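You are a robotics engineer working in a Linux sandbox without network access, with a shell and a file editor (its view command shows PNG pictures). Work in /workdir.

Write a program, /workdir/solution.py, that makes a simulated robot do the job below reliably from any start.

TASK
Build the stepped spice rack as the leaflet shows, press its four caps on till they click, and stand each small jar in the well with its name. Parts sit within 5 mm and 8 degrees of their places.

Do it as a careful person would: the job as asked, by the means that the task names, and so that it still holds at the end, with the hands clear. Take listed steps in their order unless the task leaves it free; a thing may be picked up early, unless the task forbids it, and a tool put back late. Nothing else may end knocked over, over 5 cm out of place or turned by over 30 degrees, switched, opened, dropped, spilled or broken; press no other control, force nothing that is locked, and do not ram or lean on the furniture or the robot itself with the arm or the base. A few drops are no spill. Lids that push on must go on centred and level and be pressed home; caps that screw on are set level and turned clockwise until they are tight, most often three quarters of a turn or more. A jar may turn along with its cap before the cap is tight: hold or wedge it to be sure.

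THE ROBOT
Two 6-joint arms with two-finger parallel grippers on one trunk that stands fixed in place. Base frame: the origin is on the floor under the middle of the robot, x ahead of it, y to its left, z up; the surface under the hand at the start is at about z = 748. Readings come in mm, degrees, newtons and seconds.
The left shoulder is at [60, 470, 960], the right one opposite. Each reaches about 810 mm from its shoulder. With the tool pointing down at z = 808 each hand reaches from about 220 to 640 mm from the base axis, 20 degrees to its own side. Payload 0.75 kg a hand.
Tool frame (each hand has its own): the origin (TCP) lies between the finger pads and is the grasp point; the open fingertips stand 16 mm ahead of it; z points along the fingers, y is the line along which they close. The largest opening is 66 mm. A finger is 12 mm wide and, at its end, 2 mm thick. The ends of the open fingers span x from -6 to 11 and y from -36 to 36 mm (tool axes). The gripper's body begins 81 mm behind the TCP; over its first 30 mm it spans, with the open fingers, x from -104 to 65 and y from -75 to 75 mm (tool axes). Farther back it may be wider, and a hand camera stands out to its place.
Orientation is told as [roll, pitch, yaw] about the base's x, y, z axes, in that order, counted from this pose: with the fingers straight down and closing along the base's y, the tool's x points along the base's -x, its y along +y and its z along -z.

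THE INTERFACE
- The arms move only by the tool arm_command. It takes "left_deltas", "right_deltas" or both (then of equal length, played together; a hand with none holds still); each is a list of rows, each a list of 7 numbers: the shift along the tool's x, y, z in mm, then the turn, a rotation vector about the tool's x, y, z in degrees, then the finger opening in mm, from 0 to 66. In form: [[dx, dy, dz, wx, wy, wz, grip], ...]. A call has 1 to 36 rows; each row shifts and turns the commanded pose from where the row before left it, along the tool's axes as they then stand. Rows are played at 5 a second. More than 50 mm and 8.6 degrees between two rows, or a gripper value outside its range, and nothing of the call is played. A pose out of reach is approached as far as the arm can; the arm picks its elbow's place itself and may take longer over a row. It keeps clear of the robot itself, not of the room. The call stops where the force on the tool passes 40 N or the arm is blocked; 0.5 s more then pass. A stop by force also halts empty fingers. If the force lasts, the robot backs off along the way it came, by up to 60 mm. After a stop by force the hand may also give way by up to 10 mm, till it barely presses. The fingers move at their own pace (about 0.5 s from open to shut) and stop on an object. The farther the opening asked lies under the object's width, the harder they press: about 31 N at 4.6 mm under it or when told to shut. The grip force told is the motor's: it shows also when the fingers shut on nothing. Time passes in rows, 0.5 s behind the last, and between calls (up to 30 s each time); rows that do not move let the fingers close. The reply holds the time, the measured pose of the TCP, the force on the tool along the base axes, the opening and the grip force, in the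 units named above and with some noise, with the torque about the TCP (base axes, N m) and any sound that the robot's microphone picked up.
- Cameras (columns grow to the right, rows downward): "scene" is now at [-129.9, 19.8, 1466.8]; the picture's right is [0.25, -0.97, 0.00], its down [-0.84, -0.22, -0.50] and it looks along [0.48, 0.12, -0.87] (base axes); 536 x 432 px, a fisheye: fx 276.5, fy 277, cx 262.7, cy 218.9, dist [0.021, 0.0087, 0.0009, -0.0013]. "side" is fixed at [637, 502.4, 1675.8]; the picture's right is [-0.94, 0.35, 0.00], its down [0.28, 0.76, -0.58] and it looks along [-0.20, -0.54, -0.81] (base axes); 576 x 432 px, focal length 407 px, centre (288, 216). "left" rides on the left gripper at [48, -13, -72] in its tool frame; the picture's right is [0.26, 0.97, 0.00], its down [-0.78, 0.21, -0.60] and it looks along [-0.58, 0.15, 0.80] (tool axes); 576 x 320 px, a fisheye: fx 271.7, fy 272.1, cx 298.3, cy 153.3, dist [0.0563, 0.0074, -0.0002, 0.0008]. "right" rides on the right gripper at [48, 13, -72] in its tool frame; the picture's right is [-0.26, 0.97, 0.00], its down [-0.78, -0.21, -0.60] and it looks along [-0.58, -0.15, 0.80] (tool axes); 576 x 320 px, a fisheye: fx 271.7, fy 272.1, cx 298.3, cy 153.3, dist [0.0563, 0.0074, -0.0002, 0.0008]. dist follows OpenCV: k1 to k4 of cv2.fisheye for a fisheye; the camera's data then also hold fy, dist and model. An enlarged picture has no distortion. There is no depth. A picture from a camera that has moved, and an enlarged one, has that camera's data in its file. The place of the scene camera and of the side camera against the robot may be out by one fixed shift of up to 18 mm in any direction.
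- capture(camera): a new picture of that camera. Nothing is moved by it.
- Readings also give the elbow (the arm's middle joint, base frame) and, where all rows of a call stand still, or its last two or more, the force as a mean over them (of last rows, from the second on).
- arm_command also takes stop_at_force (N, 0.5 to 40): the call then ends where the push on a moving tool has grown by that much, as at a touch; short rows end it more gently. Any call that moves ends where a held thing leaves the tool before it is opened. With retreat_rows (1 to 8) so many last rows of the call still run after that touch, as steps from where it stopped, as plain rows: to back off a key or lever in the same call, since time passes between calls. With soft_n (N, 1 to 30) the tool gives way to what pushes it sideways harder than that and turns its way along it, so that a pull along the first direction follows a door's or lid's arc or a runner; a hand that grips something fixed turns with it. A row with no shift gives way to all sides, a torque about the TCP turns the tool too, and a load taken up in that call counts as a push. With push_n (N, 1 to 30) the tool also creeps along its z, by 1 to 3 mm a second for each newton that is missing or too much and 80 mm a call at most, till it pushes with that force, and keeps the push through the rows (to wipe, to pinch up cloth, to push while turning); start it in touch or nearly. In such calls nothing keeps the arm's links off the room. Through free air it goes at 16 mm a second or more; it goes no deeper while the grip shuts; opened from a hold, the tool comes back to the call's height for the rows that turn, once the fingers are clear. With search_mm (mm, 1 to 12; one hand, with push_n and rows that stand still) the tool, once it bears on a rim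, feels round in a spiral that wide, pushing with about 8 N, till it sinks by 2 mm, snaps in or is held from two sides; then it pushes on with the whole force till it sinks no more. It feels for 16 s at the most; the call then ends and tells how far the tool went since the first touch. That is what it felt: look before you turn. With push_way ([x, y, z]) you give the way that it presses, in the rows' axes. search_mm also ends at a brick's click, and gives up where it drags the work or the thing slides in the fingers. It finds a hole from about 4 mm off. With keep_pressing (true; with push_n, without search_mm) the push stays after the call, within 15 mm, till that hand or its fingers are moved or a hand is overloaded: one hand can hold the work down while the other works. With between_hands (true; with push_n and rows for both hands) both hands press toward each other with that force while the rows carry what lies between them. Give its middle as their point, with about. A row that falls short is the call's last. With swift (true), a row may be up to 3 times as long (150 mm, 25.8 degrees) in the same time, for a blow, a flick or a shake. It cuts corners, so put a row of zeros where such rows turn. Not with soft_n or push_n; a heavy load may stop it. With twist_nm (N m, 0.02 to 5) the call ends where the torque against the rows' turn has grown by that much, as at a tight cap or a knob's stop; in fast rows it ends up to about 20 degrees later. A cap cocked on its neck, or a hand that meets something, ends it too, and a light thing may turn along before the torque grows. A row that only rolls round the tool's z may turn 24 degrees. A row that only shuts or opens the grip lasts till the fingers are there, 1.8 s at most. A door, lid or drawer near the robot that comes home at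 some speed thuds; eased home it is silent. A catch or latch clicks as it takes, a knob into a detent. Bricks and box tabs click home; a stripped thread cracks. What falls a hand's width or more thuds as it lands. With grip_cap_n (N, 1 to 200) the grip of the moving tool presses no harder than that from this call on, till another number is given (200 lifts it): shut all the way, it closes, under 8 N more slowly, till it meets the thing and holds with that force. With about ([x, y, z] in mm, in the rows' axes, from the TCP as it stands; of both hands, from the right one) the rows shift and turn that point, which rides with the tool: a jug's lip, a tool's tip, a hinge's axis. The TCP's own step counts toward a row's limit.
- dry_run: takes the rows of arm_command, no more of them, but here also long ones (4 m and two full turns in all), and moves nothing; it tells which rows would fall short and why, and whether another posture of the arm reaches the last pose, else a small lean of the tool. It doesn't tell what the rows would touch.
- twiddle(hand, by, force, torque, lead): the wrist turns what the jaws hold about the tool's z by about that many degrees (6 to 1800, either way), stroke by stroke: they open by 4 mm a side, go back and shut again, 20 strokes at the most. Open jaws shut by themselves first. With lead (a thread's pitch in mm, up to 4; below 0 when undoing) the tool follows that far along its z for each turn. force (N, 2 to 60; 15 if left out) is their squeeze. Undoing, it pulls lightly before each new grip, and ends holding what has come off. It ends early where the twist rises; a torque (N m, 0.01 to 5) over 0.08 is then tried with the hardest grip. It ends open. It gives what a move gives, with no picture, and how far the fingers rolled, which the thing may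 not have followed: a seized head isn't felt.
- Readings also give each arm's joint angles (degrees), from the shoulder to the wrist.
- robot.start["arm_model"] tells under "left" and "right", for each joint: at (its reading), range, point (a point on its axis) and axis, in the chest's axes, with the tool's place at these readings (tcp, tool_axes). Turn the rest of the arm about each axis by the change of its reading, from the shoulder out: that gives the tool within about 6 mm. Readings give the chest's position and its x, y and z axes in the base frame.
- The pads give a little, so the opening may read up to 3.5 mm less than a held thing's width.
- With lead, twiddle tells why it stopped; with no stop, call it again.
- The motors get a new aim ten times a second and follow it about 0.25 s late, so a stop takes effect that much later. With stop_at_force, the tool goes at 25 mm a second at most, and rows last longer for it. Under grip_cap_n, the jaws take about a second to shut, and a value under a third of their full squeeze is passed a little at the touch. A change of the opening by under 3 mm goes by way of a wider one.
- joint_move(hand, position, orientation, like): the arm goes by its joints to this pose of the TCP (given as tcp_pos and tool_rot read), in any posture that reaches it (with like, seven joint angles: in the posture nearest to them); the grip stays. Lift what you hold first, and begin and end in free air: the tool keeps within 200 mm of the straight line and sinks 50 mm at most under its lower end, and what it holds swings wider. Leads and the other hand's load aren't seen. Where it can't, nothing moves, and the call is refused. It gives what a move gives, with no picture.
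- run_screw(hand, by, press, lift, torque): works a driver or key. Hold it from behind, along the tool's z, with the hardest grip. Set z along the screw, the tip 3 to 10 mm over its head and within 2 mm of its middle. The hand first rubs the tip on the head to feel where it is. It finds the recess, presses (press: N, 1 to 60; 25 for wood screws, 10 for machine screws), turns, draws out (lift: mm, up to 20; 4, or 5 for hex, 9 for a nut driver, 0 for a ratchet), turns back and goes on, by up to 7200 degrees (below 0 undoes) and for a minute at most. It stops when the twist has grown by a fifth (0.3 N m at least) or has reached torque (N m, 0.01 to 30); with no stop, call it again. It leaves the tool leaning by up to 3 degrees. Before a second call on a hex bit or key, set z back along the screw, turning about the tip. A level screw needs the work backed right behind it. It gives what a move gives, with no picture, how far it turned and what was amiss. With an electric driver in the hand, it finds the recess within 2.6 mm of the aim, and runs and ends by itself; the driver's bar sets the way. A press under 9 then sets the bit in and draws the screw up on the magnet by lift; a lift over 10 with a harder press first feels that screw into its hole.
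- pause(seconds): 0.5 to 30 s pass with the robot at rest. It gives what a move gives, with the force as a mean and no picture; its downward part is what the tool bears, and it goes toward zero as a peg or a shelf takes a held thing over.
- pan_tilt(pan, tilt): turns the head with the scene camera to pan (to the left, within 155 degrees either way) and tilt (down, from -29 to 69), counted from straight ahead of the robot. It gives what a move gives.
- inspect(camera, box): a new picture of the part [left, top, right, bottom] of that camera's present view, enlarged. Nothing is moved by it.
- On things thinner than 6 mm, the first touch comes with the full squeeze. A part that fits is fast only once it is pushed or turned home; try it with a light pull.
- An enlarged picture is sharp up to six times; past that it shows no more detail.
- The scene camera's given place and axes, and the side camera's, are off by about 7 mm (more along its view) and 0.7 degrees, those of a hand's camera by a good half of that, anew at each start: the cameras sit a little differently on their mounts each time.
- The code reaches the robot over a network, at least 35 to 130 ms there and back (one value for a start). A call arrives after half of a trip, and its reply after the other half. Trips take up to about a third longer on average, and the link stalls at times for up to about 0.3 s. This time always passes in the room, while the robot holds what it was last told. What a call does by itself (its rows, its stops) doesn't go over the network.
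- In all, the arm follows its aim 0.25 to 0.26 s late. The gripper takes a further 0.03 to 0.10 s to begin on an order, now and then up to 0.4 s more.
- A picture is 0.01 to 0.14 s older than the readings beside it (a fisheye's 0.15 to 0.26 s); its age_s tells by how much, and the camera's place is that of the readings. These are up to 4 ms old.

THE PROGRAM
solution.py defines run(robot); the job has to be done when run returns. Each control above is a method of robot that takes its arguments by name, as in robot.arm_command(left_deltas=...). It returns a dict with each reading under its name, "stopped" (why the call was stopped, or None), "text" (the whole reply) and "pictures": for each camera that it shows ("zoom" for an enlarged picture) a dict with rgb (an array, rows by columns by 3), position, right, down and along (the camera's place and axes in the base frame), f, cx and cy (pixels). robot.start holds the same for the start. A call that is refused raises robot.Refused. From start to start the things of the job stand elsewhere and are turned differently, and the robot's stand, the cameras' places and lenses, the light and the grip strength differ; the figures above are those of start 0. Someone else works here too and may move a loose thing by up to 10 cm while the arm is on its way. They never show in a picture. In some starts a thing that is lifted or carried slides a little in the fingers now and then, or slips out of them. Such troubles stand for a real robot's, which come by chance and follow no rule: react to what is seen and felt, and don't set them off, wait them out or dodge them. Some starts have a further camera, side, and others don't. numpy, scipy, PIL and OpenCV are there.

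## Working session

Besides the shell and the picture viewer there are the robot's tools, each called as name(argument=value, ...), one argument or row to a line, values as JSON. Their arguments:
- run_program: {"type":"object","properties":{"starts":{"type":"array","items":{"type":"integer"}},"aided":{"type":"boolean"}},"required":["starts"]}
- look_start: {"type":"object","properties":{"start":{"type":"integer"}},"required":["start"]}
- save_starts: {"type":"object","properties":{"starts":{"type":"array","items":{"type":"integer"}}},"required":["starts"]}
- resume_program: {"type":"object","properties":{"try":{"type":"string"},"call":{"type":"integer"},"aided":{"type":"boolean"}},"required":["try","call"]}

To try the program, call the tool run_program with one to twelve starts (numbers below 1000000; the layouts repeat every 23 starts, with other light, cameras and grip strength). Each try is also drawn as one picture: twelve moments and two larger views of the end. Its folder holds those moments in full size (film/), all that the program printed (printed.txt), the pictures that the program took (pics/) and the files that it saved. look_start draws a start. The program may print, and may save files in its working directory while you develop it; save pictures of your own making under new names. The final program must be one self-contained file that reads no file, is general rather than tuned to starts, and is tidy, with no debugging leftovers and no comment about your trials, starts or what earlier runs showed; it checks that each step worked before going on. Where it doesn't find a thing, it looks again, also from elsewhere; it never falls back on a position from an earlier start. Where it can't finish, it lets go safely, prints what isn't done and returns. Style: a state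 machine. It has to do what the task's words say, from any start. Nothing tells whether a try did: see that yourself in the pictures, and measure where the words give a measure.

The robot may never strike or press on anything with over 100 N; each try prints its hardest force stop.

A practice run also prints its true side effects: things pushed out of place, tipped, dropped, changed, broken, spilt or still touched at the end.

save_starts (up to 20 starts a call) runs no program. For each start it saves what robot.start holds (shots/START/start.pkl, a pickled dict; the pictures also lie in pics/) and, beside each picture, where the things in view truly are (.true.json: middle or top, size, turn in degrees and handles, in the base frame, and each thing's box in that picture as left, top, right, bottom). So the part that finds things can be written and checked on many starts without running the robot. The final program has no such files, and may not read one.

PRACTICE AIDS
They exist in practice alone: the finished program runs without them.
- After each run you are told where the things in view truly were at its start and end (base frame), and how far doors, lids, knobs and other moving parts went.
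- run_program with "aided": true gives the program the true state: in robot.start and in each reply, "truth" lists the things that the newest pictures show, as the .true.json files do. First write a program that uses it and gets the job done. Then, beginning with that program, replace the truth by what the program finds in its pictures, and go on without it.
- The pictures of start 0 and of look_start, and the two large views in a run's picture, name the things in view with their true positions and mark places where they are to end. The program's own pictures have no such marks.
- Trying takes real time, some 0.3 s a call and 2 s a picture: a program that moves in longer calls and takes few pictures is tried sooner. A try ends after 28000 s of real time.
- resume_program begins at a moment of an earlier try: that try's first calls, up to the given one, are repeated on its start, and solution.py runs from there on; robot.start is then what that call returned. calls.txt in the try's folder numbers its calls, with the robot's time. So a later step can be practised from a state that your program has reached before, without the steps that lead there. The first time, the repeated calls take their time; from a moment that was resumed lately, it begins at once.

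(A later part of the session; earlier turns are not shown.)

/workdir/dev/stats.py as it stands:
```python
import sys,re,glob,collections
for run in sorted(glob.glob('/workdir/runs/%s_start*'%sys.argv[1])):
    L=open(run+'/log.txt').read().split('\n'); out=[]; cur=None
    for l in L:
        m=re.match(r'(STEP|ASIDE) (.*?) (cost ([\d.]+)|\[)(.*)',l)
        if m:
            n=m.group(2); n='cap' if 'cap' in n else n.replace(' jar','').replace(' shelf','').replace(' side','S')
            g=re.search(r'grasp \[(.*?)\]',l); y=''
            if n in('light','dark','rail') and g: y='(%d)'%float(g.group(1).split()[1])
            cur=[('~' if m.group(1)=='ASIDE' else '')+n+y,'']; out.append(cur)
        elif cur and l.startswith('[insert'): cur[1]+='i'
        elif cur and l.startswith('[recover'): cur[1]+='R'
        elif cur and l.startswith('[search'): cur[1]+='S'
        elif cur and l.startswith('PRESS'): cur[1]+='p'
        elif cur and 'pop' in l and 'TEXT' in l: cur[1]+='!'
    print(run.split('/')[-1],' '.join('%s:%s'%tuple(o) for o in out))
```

run_program(
  starts=[104,130,113,114,115,116,117,118,119,120,121,122],
)

```text
start 104: the program ran to its end; ended at 1658 s after 848 calls; force stops 0; side effects: none; picture: runs/038_start104/film.png
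truly, at the start (base frame, mm): spice rack plinth middle [618.0, 96.0, 770.0], turned 96.0 degrees; stepped side middle [435.0, 180.0, 822.0], turned -180.0 degrees; stepped side middle [435.0, 0.0, 822.0], turned -180.0 degrees; small salt jar middle [360.0, -379.0, 783.0], turned 97.0 degrees; small paprika jar middle [421.0, -378.0, 783.0], turned 14.0 degrees; small dill jar middle [399.0, -224.0, 795.0], turned 131.0 degrees; small turmeric jar middle [486.0, -303.0, 795.0], turned -82.0 degrees; small pepper jar middle [474.0, -195.0, 795.0], turned 28.0 degrees; light jar shelf middle [540.0, 360.0, 767.0], turned 0.0 degrees; small cinnamon jar middle [695.0, -370.0, 783.0], turned 81.0 degrees; small poppy jar middle [602.0, -271.0, 795.0], turned -18.0 degrees; small curry jar middle [686.0, -306.0, 795.0], turned -78.0 degrees; small sumac jar middle [581.0, -372.0, 783.0], turned 119.0 degrees; small rose jar middle [387.0, -310.0, 795.0], turned -29.0 degrees; dark jar shelf middle [540.0, 450.0, 767.0], turned 0.0 degrees; notched rail middle [540.0, 293.0, 770.0], turned 0.0 degrees
truly, at the end (base frame, mm): spice rack plinth middle [549.0, 105.0, 770.0], turned 94.0 degrees; stepped side middle [538.0, 250.0, 830.0], turned 94.0 degrees; stepped side middle [559.0, -39.0, 830.0], turned 94.0 degrees; small salt jar middle [599.0, 6.0, 840.0], turned 70.0 degrees; small paprika jar middle [595.0, 57.0, 840.0], turned 28.0 degrees; small dill jar middle [591.0, 110.0, 840.0], turned -113.0 degrees; small turmeric jar middle [587.0, 161.0, 840.0], turned 135.0 degrees; small pepper jar middle [583.0, 209.0, 840.0], turned 12.0 degrees; light jar shelf middle [591.0, 109.0, 805.0], turned 94.0 degrees; small cinnamon jar middle [535.0, 0.0, 888.0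], turned 36.0 degrees; small poppy jar middle [531.0, 51.0, 888.0], turned -61.0 degrees; small curry jar middle [516.0, 90.0, 891.0], turned -133.0 degrees; small sumac jar middle [525.0, 154.0, 888.0], turned 73.0 degrees; small rose jar middle [520.0, 203.0, 888.0], turned -75.0 degrees; dark jar shelf middle [528.0, 103.0, 853.0], turned 94.0 degrees; notched rail middle [485.0, 100.0, 883.0], turned 94.0 degrees
Not done: pushing the rack back

start 130: the program ran to its end; ended at 1174 s after 620 calls; force stops 0; side effects: none; picture: runs/038_start130/film.png
truly, at the start (base frame, mm): spice rack plinth middle [490.0, 99.0, 770.0], turned 85.0 degrees; stepped side middle [335.0, 180.0, 822.0], turned -180.0 degrees; stepped side middle [335.0, 0.0, 822.0], turned -180.0 degrees; small salt jar middle [641.0, -318.0, 783.0], turned 11.0 degrees; small paprika jar middle [566.0, -362.0, 783.0], turned 136.0 degrees; small dill jar middle [353.0, -126.0, 795.0], turned 2.0 degrees; small turmeric jar middle [672.0, -178.0, 768.0], turned 92.0 degrees; small pepper jar middle [494.0, -297.0, 795.0], turned 102.0 degrees; light jar shelf middle [440.0, 360.0, 767.0], turned 0.0 degrees; small cinnamon jar middle [542.0, -200.0, 795.0], turned 37.0 degrees; small poppy jar middle [490.0, -125.0, 795.0], turned -105.0 degrees; small curry jar middle [395.0, -296.0, 795.0], turned 32.0 degrees; small sumac jar middle [570.0, -278.0, 795.0], turned -81.0 degrees; small rose jar middle [333.0, -373.0, 783.0], turned -179.0 degrees; dark jar shelf middle [511.0, 452.0, 767.0], turned 178.0 degrees; notched rail middle [440.0, 293.0, 770.0], turned 0.0 degrees
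truly, at the end (base frame, mm): spice rack plinth middle [492.0, 99.0, 770.0], turned 85.0 degrees; stepped side middle [506.0, 243.0, 830.0], turned 85.0 degrees; stepped side middle [478.0, -46.0, 830.0], turned 85.0 degrees; small salt jar middle [525.0, -8.0, 840.0], turned 55.0 degrees; small paprika jar middle [528.0, 43.0, 840.0], turned -179.0 degrees; small dill jar middle [535.0, 95.0, 840.0], turned -53.0 degrees; small turmeric jar middle [540.0, 146.0, 840.0], turned -13.0 degrees; small pepper jar middle [544.0, 195.0, 840.0], turned 16.0 degrees; light jar shelf middle [535.0, 95.0, 805.0], turned 84.0 degrees; small cinnamon jar middle [461.0, -2.0, 888.0], turned 81.0 degrees; small poppy jar middle [468.0, 50.0, 888.0], turned -121.0 degrees; small curry jar middle [471.0, 101.0, 888.0], turned 7.0 degrees; small sumac jar middle [475.0, 151.0, 888.0], turned -87.0 degrees; small rose jar middle [481.0, 203.0, 888.0], turned -84.0 degrees; dark jar shelf middle [472.0, 101.0, 853.0], turned 85.0 degrees; notched rail middle [429.0, 104.0, 883.0], turned -95.0 degrees
Backing off: stopped in row 4 (left hand): the held thing left the tool; the commanded pose is now the measured one
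The rack is built and filled.

start 113: the program ran to its end; ended at 1090 s after 573 calls; force stops 0; side effects: none; picture: runs/038_start113/film.png
truly, at the start (base frame, mm): spice rack plinth middle [552.0, 37.0, 770.0], turned -90.0 degrees; stepped side middle [387.0, 128.0, 822.0], turned 180.0 degrees; stepped side middle [386.0, -52.0, 822.0], turned 180.0 degrees; small salt jar middle [346.0, -209.0, 795.0], turned 176.0 degrees; small paprika jar middle [421.0, -248.0, 795.0], turned -94.0 degrees; small dill jar middle [315.0, -416.0, 783.0], turned 95.0 degrees; small turmeric jar middle [579.0, -199.0, 795.0], turned 144.0 degrees; small pepper jar middle [509.0, -204.0, 795.0], turned -168.0 degrees; light jar shelf middle [493.0, 307.0, 767.0], turned 0.0 degrees; small cinnamon jar middle [500.0, -454.0, 768.0], turned 180.0 degrees; small poppy jar middle [549.0, -290.0, 795.0], turned 177.0 degrees; small curry jar middle [410.0, -447.0, 768.0], turned 179.0 degrees; small sumac jar middle [597.0, -371.0, 795.0], turned 50.0 degrees; small rose jar middle [651.0, -239.0, 795.0], turned 128.0 degrees; dark jar shelf middle [540.0, 483.0, 766.0], turned -136.0 degrees; notched rail middle [493.0, 240.0, 770.0], turned 0.0 degrees
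truly, at the end (base frame, mm): spice rack plinth middle [513.0, 35.0, 770.0], turned -90.0 degrees; stepped side middle [515.0, 180.0, 830.0], turned -90.0 degrees; stepped side middle [513.0, -110.0, 830.0], turned -90.0 degrees; small salt jar middle [474.0, 136.0, 840.0], turned 156.0 degrees; small paprika jar middle [474.0, 88.0, 840.0], turned -105.0 degrees; small dill jar middle [474.0, 37.0, 840.0], turned 25.0 degrees; small turmeric jar middle [472.0, -14.0, 840.0], turned -167.0 degrees; small pepper jar middle [473.0, -67.0, 840.0], turned -169.0 degrees; light jar shelf middle [472.0, 36.0, 805.0], turned -90.0 degrees; small cinnamon jar middle [538.0, 136.0, 888.0], turned -107.0 degrees; small poppy jar middle [537.0, 85.0, 888.0], turned -34.0 degrees; small curry jar middle [535.0, 35.0, 888.0], turned -52.0 degrees; small sumac jar middle [536.0, -18.0, 888.0], turned 40.0 degrees; small rose jar middle [536.0, -66.0, 888.0], turned 127.0 degrees; dark jar shelf middle [535.0, 34.0, 853.0], turned -90.0 degrees; notched rail middle [577.0, 35.0, 883.0], turned -90.0 degrees
The rack is built and filled.

start 114: the program ran to its end; ended at 1111 s after 571 calls; force stops 0; side effects: none; picture: runs/038_start114/film.png
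truly, at the start (base frame, mm): spice rack plinth middle [550.0, 40.0, 770.0], turned -90.0 degrees; stepped side middle [385.0, 130.0, 822.0], turned -180.0 degrees; stepped side middle [385.0, -50.0, 822.0], turned -180.0 degrees; small salt jar middle [427.0, 14.0, 795.0], turned 175.0 degrees; small paprika jar middle [583.0, -367.0, 795.0], turned 110.0 degrees; small dill jar middle [491.0, -313.0, 795.0], turned 77.0 degrees; small turmeric jar middle [326.0, -52.0, 795.0], turned -2.0 degrees; small pepper jar middle [697.0, -310.0, 783.0], turned -71.0 degrees; light jar shelf middle [490.0, 310.0, 767.0], turned 0.0 degrees; small cinnamon jar middle [397.0, -351.0, 795.0], turned -26.0 degrees; small poppy jar middle [349.0, -278.0, 795.0], turned 178.0 degrees; small curry jar middle [670.0, -409.0, 783.0], turned 171.0 degrees; small sumac jar middle [413.0, -437.0, 783.0], turned 55.0 degrees; small rose jar middle [473.0, -182.0, 795.0], turned 149.0 degrees; dark jar shelf middle [490.0, 400.0, 767.0], turned 0.0 degrees; notched rail middle [490.0, 243.0, 770.0], turned 0.0 degrees
truly, at the end (base frame, mm): spice rack plinth middle [549.0, 40.0, 770.0], turned -90.0 degrees; stepped side middle [549.0, 185.0, 830.0], turned -90.0 degrees; stepped side middle [549.0, -105.0, 830.0], turned -90.0 degrees; small salt jar middle [508.0, 142.0, 840.0], turned 124.0 degrees; small paprika jar middle [507.0, 92.0, 840.0], turned -89.0 degrees; small dill jar middle [509.0, 42.0, 840.0], turned 74.0 degrees; small turmeric jar middle [508.0, -11.0, 840.0], turned 68.0 degrees; small pepper jar middle [507.0, -60.0, 840.0], turned -78.0 degrees; light jar shelf middle [507.0, 41.0, 805.0], turned -90.0 degrees; small cinnamon jar middle [571.0, 142.0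, 888.0], turned 124.0 degrees; small poppy jar middle [569.0, 93.0, 888.0], turned -93.0 degrees; small curry jar middle [571.0, 41.0, 888.0], turned 121.0 degrees; small sumac jar middle [570.0, -10.0, 888.0], turned 46.0 degrees; small rose jar middle [572.0, -61.0, 888.0], turned -171.0 degrees; dark jar shelf middle [571.0, 41.0, 853.0], turned -90.0 degrees; notched rail middle [612.0, 41.0, 883.0], turned -90.0 degrees
Backing off: stopped in row 2 (left hand): the held thing left the tool; the commanded pose is now the measured one
Backing off: stopped in row 4 (right hand): the held thing left the tool; the commanded pose is now the measured one
The rack is built and filled.

start 115: the program ran to its end; ended at 1013 s after 517 calls; force stops 0; side effects: none; picture: runs/038_start115/film.png
truly, at the start (base frame, mm): spice rack plinth middle [550.0, -60.0, 770.0], turned -90.0 degrees; stepped side middle [385.0, 30.0, 822.0], turned 180.0 degrees; stepped side middle [385.0, -150.0, 822.0], turned 180.0 degrees; small salt jar middle [710.0, -348.0, 783.0], turned -72.0 degrees; small paprika jar middle [345.0, -324.0, 795.0], turned -6.0 degrees; small dill jar middle [337.0, -137.0, 795.0], turned -169.0 degrees; small turmeric jar middle [550.0, -280.0, 795.0], turned -81.0 degrees; small pepper jar middle [681.0, -483.0, 783.0], turned -95.0 degrees; light jar shelf middle [490.0, 210.0, 767.0], turned 0.0 degrees; small cinnamon jar middle [598.0, -538.0, 768.0], turned -180.0 degrees; small poppy jar middle [505.0, -534.0, 783.0], turned 42.0 degrees; small curry jar middle [472.0, -296.0, 795.0], turned -166.0 degrees; small sumac jar middle [326.0, -439.0, 795.0], turned 131.0 degrees; small rose jar middle [515.0, -393.0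, 795.0], turned 163.0 degrees; dark jar shelf middle [537.0, 336.0, 767.0], turned -11.0 degrees; notched rail middle [490.0, 143.0, 770.0], turned 0.0 degrees
truly, at the end (base frame, mm): spice rack plinth middle [551.0, -60.0, 770.0], turned -90.0 degrees; stepped side middle [551.0, 85.0, 830.0], turned -90.0 degrees; stepped side middle [551.0, -205.0, 830.0], turned -90.0 degrees; small salt jar middle [509.0, 42.0, 840.0], turned -41.0 degrees; small paprika jar middle [510.0, -7.0, 840.0], turned -65.0 degrees; small dill jar middle [509.0, -61.0, 840.0], turned -169.0 degrees; small turmeric jar middle [509.0, -109.0, 840.0], turned -71.0 degrees; small pepper jar middle [509.0, -160.0, 840.0], turned -95.0 degrees; light jar shelf middle [509.0, -59.0, 805.0], turned -90.0 degrees; small cinnamon jar middle [574.0, 41.0, 888.0], turned -119.0 degrees; small poppy jar middle [574.0, -7.0, 888.0], turned 73.0 degrees; small curry jar middle [574.0, -58.0, 888.0], turned -175.0 degrees; small sumac jar middle [574.0, -109.0, 888.0], turned 71.0 degrees; small rose jar middle [574.0, -160.0, 888.0], turned 134.0 degrees; dark jar shelf middle [573.0, -59.0, 853.0], turned -90.0 degrees; notched rail middle [615.0, -60.0, 883.0], turned -90.0 degrees
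The rack is built and filled.

start 116: the program ran to its end; ended at 1317 s after 591 calls; force stops 0; side effects: none; picture: runs/038_start116/film.png
truly, at the start (base frame, mm): spice rack plinth middle [514.0, 78.0, 770.0], turned -90.0 degrees; stepped side middle [349.0, 167.0, 822.0], turned -180.0 degrees; stepped side middle [350.0, -13.0, 822.0], turned -180.0 degrees; small salt jar middle [506.0, -382.0, 783.0], turned -123.0 degrees; small paprika jar middle [620.0, -225.0, 795.0], turned -132.0 degrees; small dill jar middle [455.0, -203.0, 795.0], turned 3.0 degrees; small turmeric jar middle [287.0, 65.0, 795.0], turned -44.0 degrees; small pepper jar middle [371.0, -305.0, 795.0], turned 55.0 degrees; light jar shelf middle [453.0, 348.0, 767.0], turned 0.0 degrees; small cinnamon jar middle [522.0, -140.0, 795.0], turned 112.0 degrees; small poppy jar middle [516.0, -216.0, 795.0], turned -99.0 degrees; small curry jar middle [598.0, -308.0, 795.0], turned 105.0 degrees; small sumac jar middle [596.0, -381.0, 783.0], turned -46.0 degrees; small rose jar middle [370.0, -395.0, 783.0], turned -14.0 degrees; dark jar shelf middle [491.0, 481.0, 767.0], turned -11.0 degrees; notched rail middle [453.0, 281.0, 770.0], turned 0.0 degrees
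truly, at the end (base frame, mm): spice rack plinth middle [513.0, 77.0, 770.0], turned -90.0 degrees; stepped side middle [515.0, 222.0, 830.0], turned -90.0 degrees; stepped side middle [513.0, -68.0, 830.0], turned -90.0 degrees; small salt jar middle [506.0, -382.0, 783.0], turned -123.0 degrees; small paprika jar middle [620.0, -225.0, 795.0], turned -132.0 degrees; small dill jar middle [455.0, -203.0, 795.0], turned 3.0 degrees; small turmeric jar middle [287.0, 65.0, 795.0], turned -44.0 degrees; small pepper jar middle [371.0, -305.0, 795.0], turned 55.0 degrees; light jar shelf middle [472.0, 77.0, 805.0], turned -90.0 degrees; small cinnamon jar middle [522.0, -140.0, 795.0], turned 112.0 degrees; small poppy jar middle [516.0, -216.0, 795.0], turned -99.0 degrees; small curry jar middle [598.0, -308.0, 795.0], turned 105.0 degrees; small sumac jar middle [596.0, -381.0, 783.0], turned -46.0 degrees; small rose jar middle [370.0, -395.0, 783.0], turned -14.0 degrees; dark jar shelf middle [535.0, 77.0, 853.0], turned -90.0 degrees; notched rail middle [453.0, 281.0, 770.0], turned 0.0 degrees
Not done: right cap of the dark shelf, rail, rose jar, sumac jar, curry jar, poppy jar, cinnamon jar, pepper jar, turmeric jar, dill jar, paprika jar, salt jar

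start 117: the program ran to its end; ended at 1074 s after 544 calls; force stops 0; side effects: none; picture: runs/038_start117/film.png
truly, at the start (base frame, mm): spice rack plinth middle [550.0, 40.0, 770.0], turned -90.0 degrees; stepped side middle [385.0, 130.0, 822.0], turned -180.0 degrees; stepped side middle [385.0, -50.0, 822.0], turned -180.0 degrees; small salt jar middle [425.0, -61.0, 795.0], turned -3.0 degrees; small paprika jar middle [550.0, -367.0, 795.0], turned 48.0 degrees; small dill jar middle [352.0, -386.0, 795.0], turned -44.0 degrees; small turmeric jar middle [328.0, -57.0, 795.0], turned 80.0 degrees; small pepper jar middle [621.0, -253.0, 795.0], turned -135.0 degrees; light jar shelf middle [490.0, 310.0, 767.0], turned 0.0 degrees; small cinnamon jar middle [701.0, -255.0, 783.0], turned -94.0 degrees; small poppy jar middle [715.0, -337.0, 783.0], turned 120.0 degrees; small curry jar middle [425.0, -302.0, 795.0], turned -86.0 degrees; small sumac jar middle [638.0, -180.0, 795.0], turned 139.0 degrees; small rose jar middle [509.0, -450.0, 783.0], turned 159.0 degrees; dark jar shelf middle [527.0, 481.0, 765.0], turned 6.0 degrees; notched rail middle [490.0, 243.0, 770.0], turned 0.0 degrees
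truly, at the end (base frame, mm): spice rack plinth middle [513.0, 41.0, 770.0], turned -89.0 degrees; stepped side middle [512.0, 186.0, 830.0], turned -89.0 degrees; stepped side middle [514.0, -104.0, 830.0], turned -89.0 degrees; small salt jar middle [470.0, 143.0, 840.0], turned -43.0 degrees; small paprika jar middle [472.0, 94.0, 840.0], turned 59.0 degrees; small dill jar middle [472.0, 43.0, 840.0], turned -94.0 degrees; small turmeric jar middle [471.0, -9.0, 840.0], turned 140.0 degrees; small pepper jar middle [471.0, -60.0, 840.0], turned -135.0 degrees; light jar shelf middle [471.0, 42.0, 805.0], turned -90.0 degrees; small cinnamon jar middle [534.0, 144.0, 888.0], turned -155.0 degrees; small poppy jar middle [536.0, 92.0, 888.0], turned 61.0 degrees; small curry jar middle [536.0, 43.0, 888.0], turned -96.0 degrees; small sumac jar middle [535.0, -8.0, 888.0], turned 169.0 degrees; small rose jar middle [537.0, -59.0, 888.0], turned 129.0 degrees; dark jar shelf middle [535.0, 42.0, 853.0], turned -90.0 degrees; notched rail middle [576.0, 42.0, 883.0], turned -90.0 degrees
The rack is built and filled.

start 118: the program ran to its end; ended at 1039 s after 518 calls; force stops 0; side effects: none; picture: runs/038_start118/film.png
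truly, at the start (base frame, mm): spice rack plinth middle [553.0, -26.0, 770.0], turned -91.0 degrees; stepped side middle [390.0, 67.0, 822.0], turned 179.0 degrees; stepped side middle [386.0, -113.0, 822.0], turned 179.0 degrees; small salt jar middle [333.0, -156.0, 795.0], turned -9.0 degrees; small paprika jar middle [427.0, -528.0, 783.0], turned -16.0 degrees; small dill jar middle [589.0, -512.0, 768.0], turned -1.0 degrees; small turmeric jar middle [410.0, -245.0, 795.0], turned 50.0 degrees; small pepper jar middle [730.0, -466.0, 768.0], turned 46.0 degrees; light jar shelf middle [498.0, 245.0, 767.0], turned -1.0 degrees; small cinnamon jar middle [619.0, -247.0, 795.0], turned -109.0 degrees; small poppy jar middle [622.0, -326.0, 795.0], turned -134.0 degrees; small curry jar middle [346.0, -324.0, 795.0], turned 81.0 degrees; small sumac jar middle [428.0, -313.0, 795.0], turned -172.0 degrees; small rose jar middle [311.0, -471.0, 783.0], turned -139.0 degrees; dark jar shelf middle [485.0, 418.0, 766.0], turned 26.0 degrees; notched rail middle [497.0, 178.0, 770.0], turned -1.0 degrees
truly, at the end (base frame, mm): spice rack plinth middle [513.0, -24.0, 770.0], turned -91.0 degrees; stepped side middle [516.0, 121.0, 830.0], turned -91.0 degrees; stepped side middle [512.0, -169.0, 830.0], turned -91.0 degrees; small salt jar middle [475.0, 77.0, 840.0], turned -20.0 degrees; small paprika jar middle [475.0, 28.0, 840.0], turned -6.0 degrees; small dill jar middle [474.0, -25.0, 840.0], turned 48.0 degrees; small turmeric jar middle [471.0, -74.0, 840.0], turned 100.0 degrees; small pepper jar middle [472.0, -127.0, 840.0], turned 74.0 degrees; light jar shelf middle [473.0, -24.0, 805.0], turned -91.0 degrees; small cinnamon jar middle [537.0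, 78.0, 888.0], turned -80.0 degrees; small poppy jar middle [537.0, 27.0, 888.0], turned -116.0 degrees; small curry jar middle [536.0, -24.0, 888.0], turned 40.0 degrees; small sumac jar middle [535.0, -75.0, 888.0], turned -172.0 degrees; small rose jar middle [535.0, -126.0, 888.0], turned -19.0 degrees; dark jar shelf middle [536.0, -25.0, 853.0], turned -91.0 degrees; notched rail middle [577.0, -25.0, 883.0], turned -91.0 degrees
The rack is built and filled.

start 119: the program ran to its end; ended at 931 s after 493 calls; force stops 0; side effects: none; picture: runs/038_start119/film.png
truly, at the start (base frame, mm): spice rack plinth middle [500.0, 90.0, 770.0], turned -90.0 degrees; stepped side middle [335.0, 180.0, 822.0], turned -180.0 degrees; stepped side middle [335.0, 0.0, 822.0], turned -180.0 degrees; small salt jar middle [354.0, -260.0, 795.0], turned -175.0 degrees; small paprika jar middle [365.0, -188.0, 795.0], turned -171.0 degrees; small dill jar middle [445.0, -401.0, 768.0], turned 1.0 degrees; small turmeric jar middle [657.0, -243.0, 783.0], turned -159.0 degrees; small pepper jar middle [372.0, -48.0, 795.0], turned -90.0 degrees; light jar shelf middle [440.0, 360.0, 767.0], turned 0.0 degrees; small cinnamon jar middle [526.0, -272.0, 795.0], turned 154.0 degrees; small poppy jar middle [289.0, -78.0, 795.0], turned -144.0 degrees; small curry jar middle [498.0, -122.0, 795.0], turned -130.0 degrees; small sumac jar middle [298.0, -231.0, 795.0], turned 4.0 degrees; small rose jar middle [361.0, -395.0, 768.0], turned -1.0 degrees; dark jar shelf middle [477.0, 531.0, 765.0], turned 173.0 degrees; notched rail middle [440.0, 293.0, 770.0], turned 0.0 degrees
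truly, at the end (base frame, mm): spice rack plinth middle [500.0, 89.0, 770.0], turned -90.0 degrees; stepped side middle [501.0, 234.0, 830.0], turned -90.0 degrees; stepped side middle [500.0, -56.0, 830.0], turned -90.0 degrees; small salt jar middle [460.0, 191.0, 840.0], turned -114.0 degrees; small paprika jar middle [460.0, 139.0, 840.0], turned 169.0 degrees; small dill jar middle [460.0, 90.0, 840.0], turned 63.0 degrees; small turmeric jar middle [460.0, 38.0, 840.0], turned -99.0 degrees; small pepper jar middle [460.0, -14.0, 840.0], turned -49.0 degrees; light jar shelf middle [459.0, 90.0, 805.0], turned -90.0 degrees; small cinnamon jar middle [521.0, 191.0, 888.0], turned -95.0 degrees; small poppy jar middle [521.0, 140.0, 888.0], turned -154.0 degrees; small curry jar middle [521.0, 89.0, 888.0], turned 140.0 degrees; small sumac jar middle [523.0, 40.0, 888.0], turned -56.0 degrees; small rose jar middle [522.0, -13.0, 888.0], turned 57.0 degrees; dark jar shelf middle [522.0, 89.0, 853.0], turned -90.0 degrees; notched rail middle [563.0, 89.0, 883.0], turned -90.0 degrees
The rack is built and filled.

start 120: the program ran to its end; ended at 1052 s after 541 calls; force stops 0; side effects: none; picture: runs/038_start120/film.png
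truly, at the start (base frame, mm): spice rack plinth middle [550.0, 40.0, 770.0], turned -90.0 degrees; stepped side middle [385.0, 130.0, 822.0], turned -180.0 degrees; stepped side middle [385.0, -50.0, 822.0], turned -180.0 degrees; small salt jar middle [623.0, -313.0, 795.0], turned -23.0 degrees; small paprika jar middle [410.0, -218.0, 795.0], turned 178.0 degrees; small dill jar middle [413.0, -342.0, 795.0], turned -163.0 degrees; small turmeric jar middle [508.0, -415.0, 783.0], turned -135.0 degrees; small pepper jar middle [386.0, -438.0, 783.0], turned -122.0 degrees; light jar shelf middle [490.0, 310.0, 767.0], turned 0.0 degrees; small cinnamon jar middle [577.0, -169.0, 795.0], turned 129.0 degrees; small poppy jar middle [611.0, -246.0, 795.0], turned 126.0 degrees; small curry jar middle [577.0, -435.0, 783.0], turned 160.0 degrees; small sumac jar middle [483.0, -323.0, 795.0], turned -64.0 degrees; small rose jar middle [724.0, -404.0, 768.0], turned 77.0 degrees; dark jar shelf middle [526.0, 396.0, 767.0], turned 6.0 degrees; notched rail middle [490.0, 243.0, 770.0], turned 0.0 degrees
truly, at the end (base frame, mm): spice rack plinth middle [552.0, 40.0, 770.0], turned -90.0 degrees; stepped side middle [553.0, 185.0, 830.0], turned -90.0 degrees; stepped side middle [551.0, -105.0, 830.0], turned -90.0 degrees; small salt jar middle [513.0, 141.0, 840.0], turned -73.0 degrees; small paprika jar middle [512.0, 91.0, 840.0], turned 159.0 degrees; small dill jar middle [512.0, 39.0, 840.0], turned 177.0 degrees; small turmeric jar middle [511.0, -11.0, 840.0], turned -129.0 degrees; small pepper jar middle [510.0, -63.0, 840.0], turned 158.0 degrees; light jar shelf middle [511.0, 39.0, 805.0], turned -91.0 degrees; small cinnamon jar middle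 [576.0, 142.0, 888.0], turned 39.0 degrees; small poppy jar middle [576.0, 91.0, 888.0], turned 45.0 degrees; small curry jar middle [575.0, 39.0, 888.0], turned 131.0 degrees; small sumac jar middle [572.0, -13.0, 888.0], turned 57.0 degrees; small rose jar middle [574.0, -63.0, 888.0], turned -163.0 degrees; dark jar shelf middle [574.0, 39.0, 853.0], turned -90.0 degrees; notched rail middle [615.0, 39.0, 883.0], turned -90.0 degrees
The rack is built and filled.

start 121: the program ran to its end; ended at 1026 s after 553 calls; force stops 0; side effects: none; picture: runs/038_start121/film.png
truly, at the start (base frame, mm): spice rack plinth middle [500.0, 90.0, 770.0], turned -90.0 degrees; stepped side middle [335.0, 180.0, 822.0], turned -180.0 degrees; stepped side middle [335.0, 0.0, 822.0], turned -180.0 degrees; small salt jar middle [278.0, -91.0, 795.0], turned 70.0 degrees; small paprika jar middle [348.0, -388.0, 768.0], turned -180.0 degrees; small dill jar middle [526.0, -109.0, 795.0], turned 169.0 degrees; small turmeric jar middle [433.0, -209.0, 795.0], turned -115.0 degrees; small pepper jar middle [277.0, 47.0, 795.0], turned -84.0 degrees; light jar shelf middle [440.0, 360.0, 767.0], turned 0.0 degrees; small cinnamon jar middle [535.0, -402.0, 768.0], turned -4.0 degrees; small poppy jar middle [678.0, -215.0, 768.0], turned -91.0 degrees; small curry jar middle [437.0, -384.0, 783.0], turned 68.0 degrees; small sumac jar middle [531.0, -198.0, 795.0], turned 129.0 degrees; small rose jar middle [646.0, -281.0, 783.0], turned -78.0 degrees; dark jar shelf middle [441.0, 497.0, 767.0], turned -3.0 degrees; notched rail middle [440.0, 293.0, 770.0], turned 0.0 degrees
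truly, at the end (base frame, mm): spice rack plinth middle [500.0, 90.0, 770.0], turned -90.0 degrees; stepped side middle [500.0, 236.0, 830.0], turned -90.0 degrees; stepped side middle [500.0, -54.0, 830.0], turned -90.0 degrees; small salt jar middle [456.0, 193.0, 840.0], turned 119.0 degrees; small paprika jar middle [457.0, 143.0, 840.0], turned -16.0 degrees; small dill jar middle [458.0, 91.0, 840.0], turned 159.0 degrees; small turmeric jar middle [458.0, 41.0, 840.0], turned -55.0 degrees; small pepper jar middle [457.0, -12.0, 840.0], turned -134.0 degrees; light jar shelf middle [457.0, 91.0, 805.0], turned -90.0 degrees; small cinnamon jar middle [521.0, 193.0, 888.0], turned -59.0 degrees; small poppy jar middle [520.0, 143.0, 888.0], turned -93.0 degrees; small curry jar middle [520.0, 91.0, 888.0], turned 78.0 degrees; small sumac jar middle [521.0, 41.0, 888.0], turned -172.0 degrees; small rose jar middle [521.0, -11.0, 888.0], turned -38.0 degrees; dark jar shelf middle [520.0, 91.0, 853.0], turned -90.0 degrees; notched rail middle [563.0, 90.0, 883.0], turned -90.0 degrees
The rack is built and filled.

start 122: the program ran to its end; ended at 924 s after 424 calls; force stops 0; side effects: none; picture: runs/038_start122/film.png
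truly, at the start (base frame, mm): spice rack plinth middle [550.0, -60.0, 770.0], turned -90.0 degrees; stepped side middle [385.0, 30.0, 822.0], turned -180.0 degrees; stepped side middle [385.0, -150.0, 822.0], turned -180.0 degrees; small salt jar middle [422.0, -279.0, 795.0], turned 177.0 degrees; small paprika jar middle [499.0, -546.0, 783.0], turned -103.0 degrees; small dill jar middle [611.0, -555.0, 768.0], turned -180.0 degrees; small turmeric jar middle [326.0, -170.0, 795.0], turned -91.0 degrees; small pepper jar middle [551.0, -426.0, 795.0], turned -97.0 degrees; light jar shelf middle [490.0, 210.0, 767.0], turned 0.0 degrees; small cinnamon jar middle [709.0, -354.0, 783.0], turned 104.0 degrees; small poppy jar middle [579.0, -295.0, 795.0], turned 120.0 degrees; small curry jar middle [690.0, -419.0, 783.0], turned -128.0 degrees; small sumac jar middle [362.0, -416.0, 795.0], turned 109.0 degrees; small rose jar middle [447.0, -554.0, 768.0], turned -177.0 degrees; dark jar shelf middle [475.0, 385.0, 766.0], turned -150.0 degrees; notched rail middle [490.0, 143.0, 770.0], turned 0.0 degrees
truly, at the end (base frame, mm): spice rack plinth middle [549.0, -60.0, 770.0], turned -90.0 degrees; stepped side middle [334.0, 45.0, 782.0], turned 178.0 degrees; stepped side middle [549.0, 85.0, 830.0], turned -90.0 degrees; small salt jar middle [422.0, -279.0, 795.0], turned 177.0 degrees; small paprika jar middle [499.0, -546.0, 783.0], turned -103.0 degrees; small dill jar middle [611.0, -555.0, 768.0], turned -180.0 degrees; small turmeric jar middle [326.0, -170.0, 795.0], turned -91.0 degrees; small pepper jar middle [551.0, -426.0, 795.0], turned -97.0 degrees; light jar shelf middle [490.0, 210.0, 767.0], turned 0.0 degrees; small cinnamon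 jar middle [709.0, -354.0, 783.0], turned 104.0 degrees; small poppy jar middle [579.0, -295.0, 795.0], turned 120.0 degrees; small curry jar middle [690.0, -419.0, 783.0], turned -128.0 degrees; small sumac jar middle [362.0, -416.0, 795.0], turned 109.0 degrees; small rose jar middle [447.0, -554.0, 768.0], turned -177.0 degrees; dark jar shelf middle [475.0, 385.0, 765.0], turned -150.0 degrees; notched rail middle [490.0, 143.0, 770.0], turned 0.0 degrees
Backing off: stopped in row 8 (left hand): the held thing left the tool; the commanded pose is now the measured one
Not done: right side, light shelf, dark shelf, left cap of the light shelf, right cap of the light shelf, left cap of the dark shelf, right cap of the dark shelf, rail, rose jar, sumac jar, curry jar, poppy jar, cinnamon jar, pepper jar, turmeric jar, dill jar, paprika jar, salt jar
```

```bash
cd /workdir; for d in runs/038_*; do echo -n "$d snap $(grep -a TEXT $d/log.txt | grep -o snap | wc -l) pop $(grep -a TEXT $d/log.txt | grep -o pop | wc -l) press $(grep -ac PRESS $d/log.txt) | "; done; echo; cat dev/lg.sh; python dev/stats.py 038 2>&1 | tail -30
```

```text
runs/038_start104 snap 4 pop 0 press 4 | runs/038_start113 snap 4 pop 0 press 4 | runs/038_start114 snap 4 pop 0 press 4 | runs/038_start115 snap 4 pop 0 press 4 | runs/038_start116 snap 3 pop 0 press 3 | runs/038_start117 snap 4 pop 0 press 4 | runs/038_start118 snap 4 pop 0 press 4 | runs/038_start119 snap 4 pop 0 press 4 | runs/038_start120 snap 4 pop 0 press 4 | runs/038_start121 snap 4 pop 0 press 4 | runs/038_start122 snap 0 pop 0 press 0 | runs/038_start130 snap 4 pop 0 press 4 | 
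#!/bin/bash
# short log: lg.sh run_start [from-pattern]
sed -n "/${2:-^front}/,\$p" /workdir/runs/$1/log.txt | grep -vE '^   look|^      rival|^     near|^\[(fetch|carry|release|choose|press)|  width' | cut -c1-200
038_start104 leftS:i rightS:i ~cap: light(10): light(-52):ii dark(-27):i ~rail: cap:ip cap:ip cap:ip cap: cap:ip rail(-80):i rose: rose:i sumac: sumac:i curry: curry:i poppy: poppy:i cinnamon: cinnamon:i pepper: pepper:ii turmeric: turmeric:i dill: dill:iiiiiiiR dill:i paprika: paprika:iS salt: salt:ii
038_start113 leftS:i rightS:i ~cap: light(18):i dark(41):i cap:S cap:ip cap:ip cap: cap:ip ~sumac: cap: cap: cap: cap: cap: cap:iip rail(82):i rose:i sumac:i curry:i poppy: poppy:i cinnamon: cinnamon:i pepper:i turmeric:i dill:i paprika:i salt:i
038_start114 leftS:i rightS:i light(38):RS light(38):i dark(-4): dark(72):i cap: cap:ip cap:ip cap: cap:ip cap:ip rail(100):i rose:i sumac:i curry: curry:i poppy: poppy:iii cinnamon: cinnamon:i pepper:RS pepper:i turmeric:i dill:i paprika: paprika:i salt:i
038_start115 leftS:i rightS:i light(52):i ~rail: dark(-4): dark(-92):i cap:ip cap:ip cap: cap:ip cap:ip rail(-80): rail(107):i rose:ii sumac:i curry:i poppy:ii cinnamon: cinnamon:i pepper:i turmeric:i dill:i paprika:i salt:ii
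038_start116 leftS:i rightS:i light(-2):i dark(38):ii cap:ip cap:ip cap:iipSSSSSSSSS
038_start117 leftS:i rightS:ii rightS:ii ~salt: light(18):i dark(41):i cap: cap:ip cap:ip cap: cap:ip cap:ip rail(82):i rose:i sumac:i curry:i poppy: poppy:i cinnamon: cinnamon:i pepper:i turmeric:i dill:i paprika:i salt:i
038_start118 leftS:i rightS:i light(41):ii dark(72):i cap:ip cap:ip cap:S cap: cap:ip cap:ip rail(100):i rose:ii sumac:i curry:i poppy:i cinnamon: cinnamon:ii pepper: pepper:ii turmeric:i dill:i paprika:i salt:i
038_start119 leftS:i rightS:ii light(-4):i dark(44):i cap:ip cap:ip cap: cap:ip cap:ip rail(73):i rose:i sumac:i curry: curry:i poppy:i cinnamon: cinnamon:i pepper:i turmeric:i dill: dill:i paprika:i salt: salt:i
038_start120 leftS:i rightS:i light(21):i dark(27):iiii cap:ip cap:ip cap: cap:ip ~salt: cap:ip rail(100):i rose: rose:i sumac:i curry: curry:S curry:i poppy: poppy:i cinnamon: cinnamon:i pepper:i turmeric:i dill:i paprika:i salt: salt:i
038_start121 leftS:i rightS:i rightS:i light(-4):i dark(18):i cap:ip cap:ip cap: cap:ip ~cinnamon: cap:ip rail(88):i rose:i sumac:i curry: curry:i poppy: poppy:ii cinnamon: cinnamon:i pepper:i turmeric:i dill:ii paprika: paprika:i salt:i
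038_start122 leftS:RS leftS:iiiSSSSSSSSS
038_start130 leftS:i rightS:i light(-30):i dark(4):i cap:ip cap:ip cap:ip cap:iiiR cap:iiR cap:iR cap:iiiR cap:ip rail(-94):i rose: rose:i sumac:i curry:i poppy:i cinnamon:i pepper: pepper:i turmeric: turmeric: turmeric:RS turmeric:i dill:i paprika:ii salt:ii
```

```bash
cd /workdir; bash dev/lg.sh 038_start116 | cut -c1-170 | awk '/left cap of the dark/{f=1} f' | head -120; grep -a missing runs/038_start116/log.txt
```

```text
STEP left cap of the dark shelf cost 9.0 [('left', 556.0, 220.0)] grasp [-4.  0. 22.] tilt 40
  before closing [ 0.33  1.46  1.54 -0.03  0.19  0.06]
[insert call 199 t 414 cpu 168 real 851]
  hover miss 0 [[0.0, 0.4, 0.5]]
  felt [[1.0, -2.2, 8.4]]
  IN? True [[0.6, -0.3, 8.1]]
[insert call 204 t 420 cpu 168 real 861]
  hover miss 0 [[0.3, -0.0, -0.5]]
  felt [[1.3, -0.3, 1.5]]
      own 1.20 0.84 16 w0.61
  IN? True [[0.7, 0.2, 0.9]]
[check call 210 t 427 cpu 168 real 872]
  STAYS [[-1.1, -0.0, 1.2]]
PRESS left cap of the dark shelf left 0.0 1
   TEXT heard: snap
  press 8.0 [1.02 2.15 0.55] [-4.3  2.7  9.3]
[search call 220 t 438 cpu 169 real 883]
  rack [(0.95, [-0.1, 0.1, -0.0]), (0.86, [0.3, 0.1, -0.0]), (0.86, [0.3, 0.1, -0.0])]
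[search call 264 t 535 cpu 209 real 1024]
  rack [(0.95, [-0.0, -0.0, -0.0]), (0.85, [0.4, 0.0, -0.0]), (0.85, [0.4, 0.0, -0.0])]
[search call 308 t 636 cpu 244 real 1204]
  rack [(0.95, [-0.0, 0.0, 0.0]), (0.86, [0.4, 0.0, 0.0]), (0.85, [0.4, 0.0, 0.0])]
[search call 355 t 746 cpu 283 real 1352]
  rack [(0.95, [0.0, 0.0, -0.0]), (0.85, [0.4, 0.0, 0.0]), (0.85, [0.4, 0.0, 0.0])]
[search call 402 t 860 cpu 325 real 1508]
  rack [(0.95, [-0.0, 0.0, 0.0]), (0.86, [0.4, 0.0, 0.0]), (0.86, [0.4, 0.0, 0.0])]
[search call 449 t 976 cpu 365 real 1647]
  rack [(0.95, [0.0, -0.0, 0.0]), (0.86, [0.4, 0.0, 0.0]), (0.86, [0.4, 0.0, 0.0])]
[search call 496 t 1085 cpu 403 real 1776]
  rack [(0.95, [-0.0, 0.0, 0.0]), (0.85, [0.4, 0.0, 0.0]), (0.85, [0.4, 0.0, 0.0])]
[search call 543 t 1195 cpu 440 real 1910]
  rack [(0.95, [0.0, -0.0, -0.0]), (0.86, [0.4, 0.0, 0.0]), (0.86, [0.4, 0.0, 0.0])]
[search call 590 t 1307 cpu 481 real 2042]
[finish call 590 t 1307 cpu 481 real 2042]
missing {'cap': ['cap']}
```

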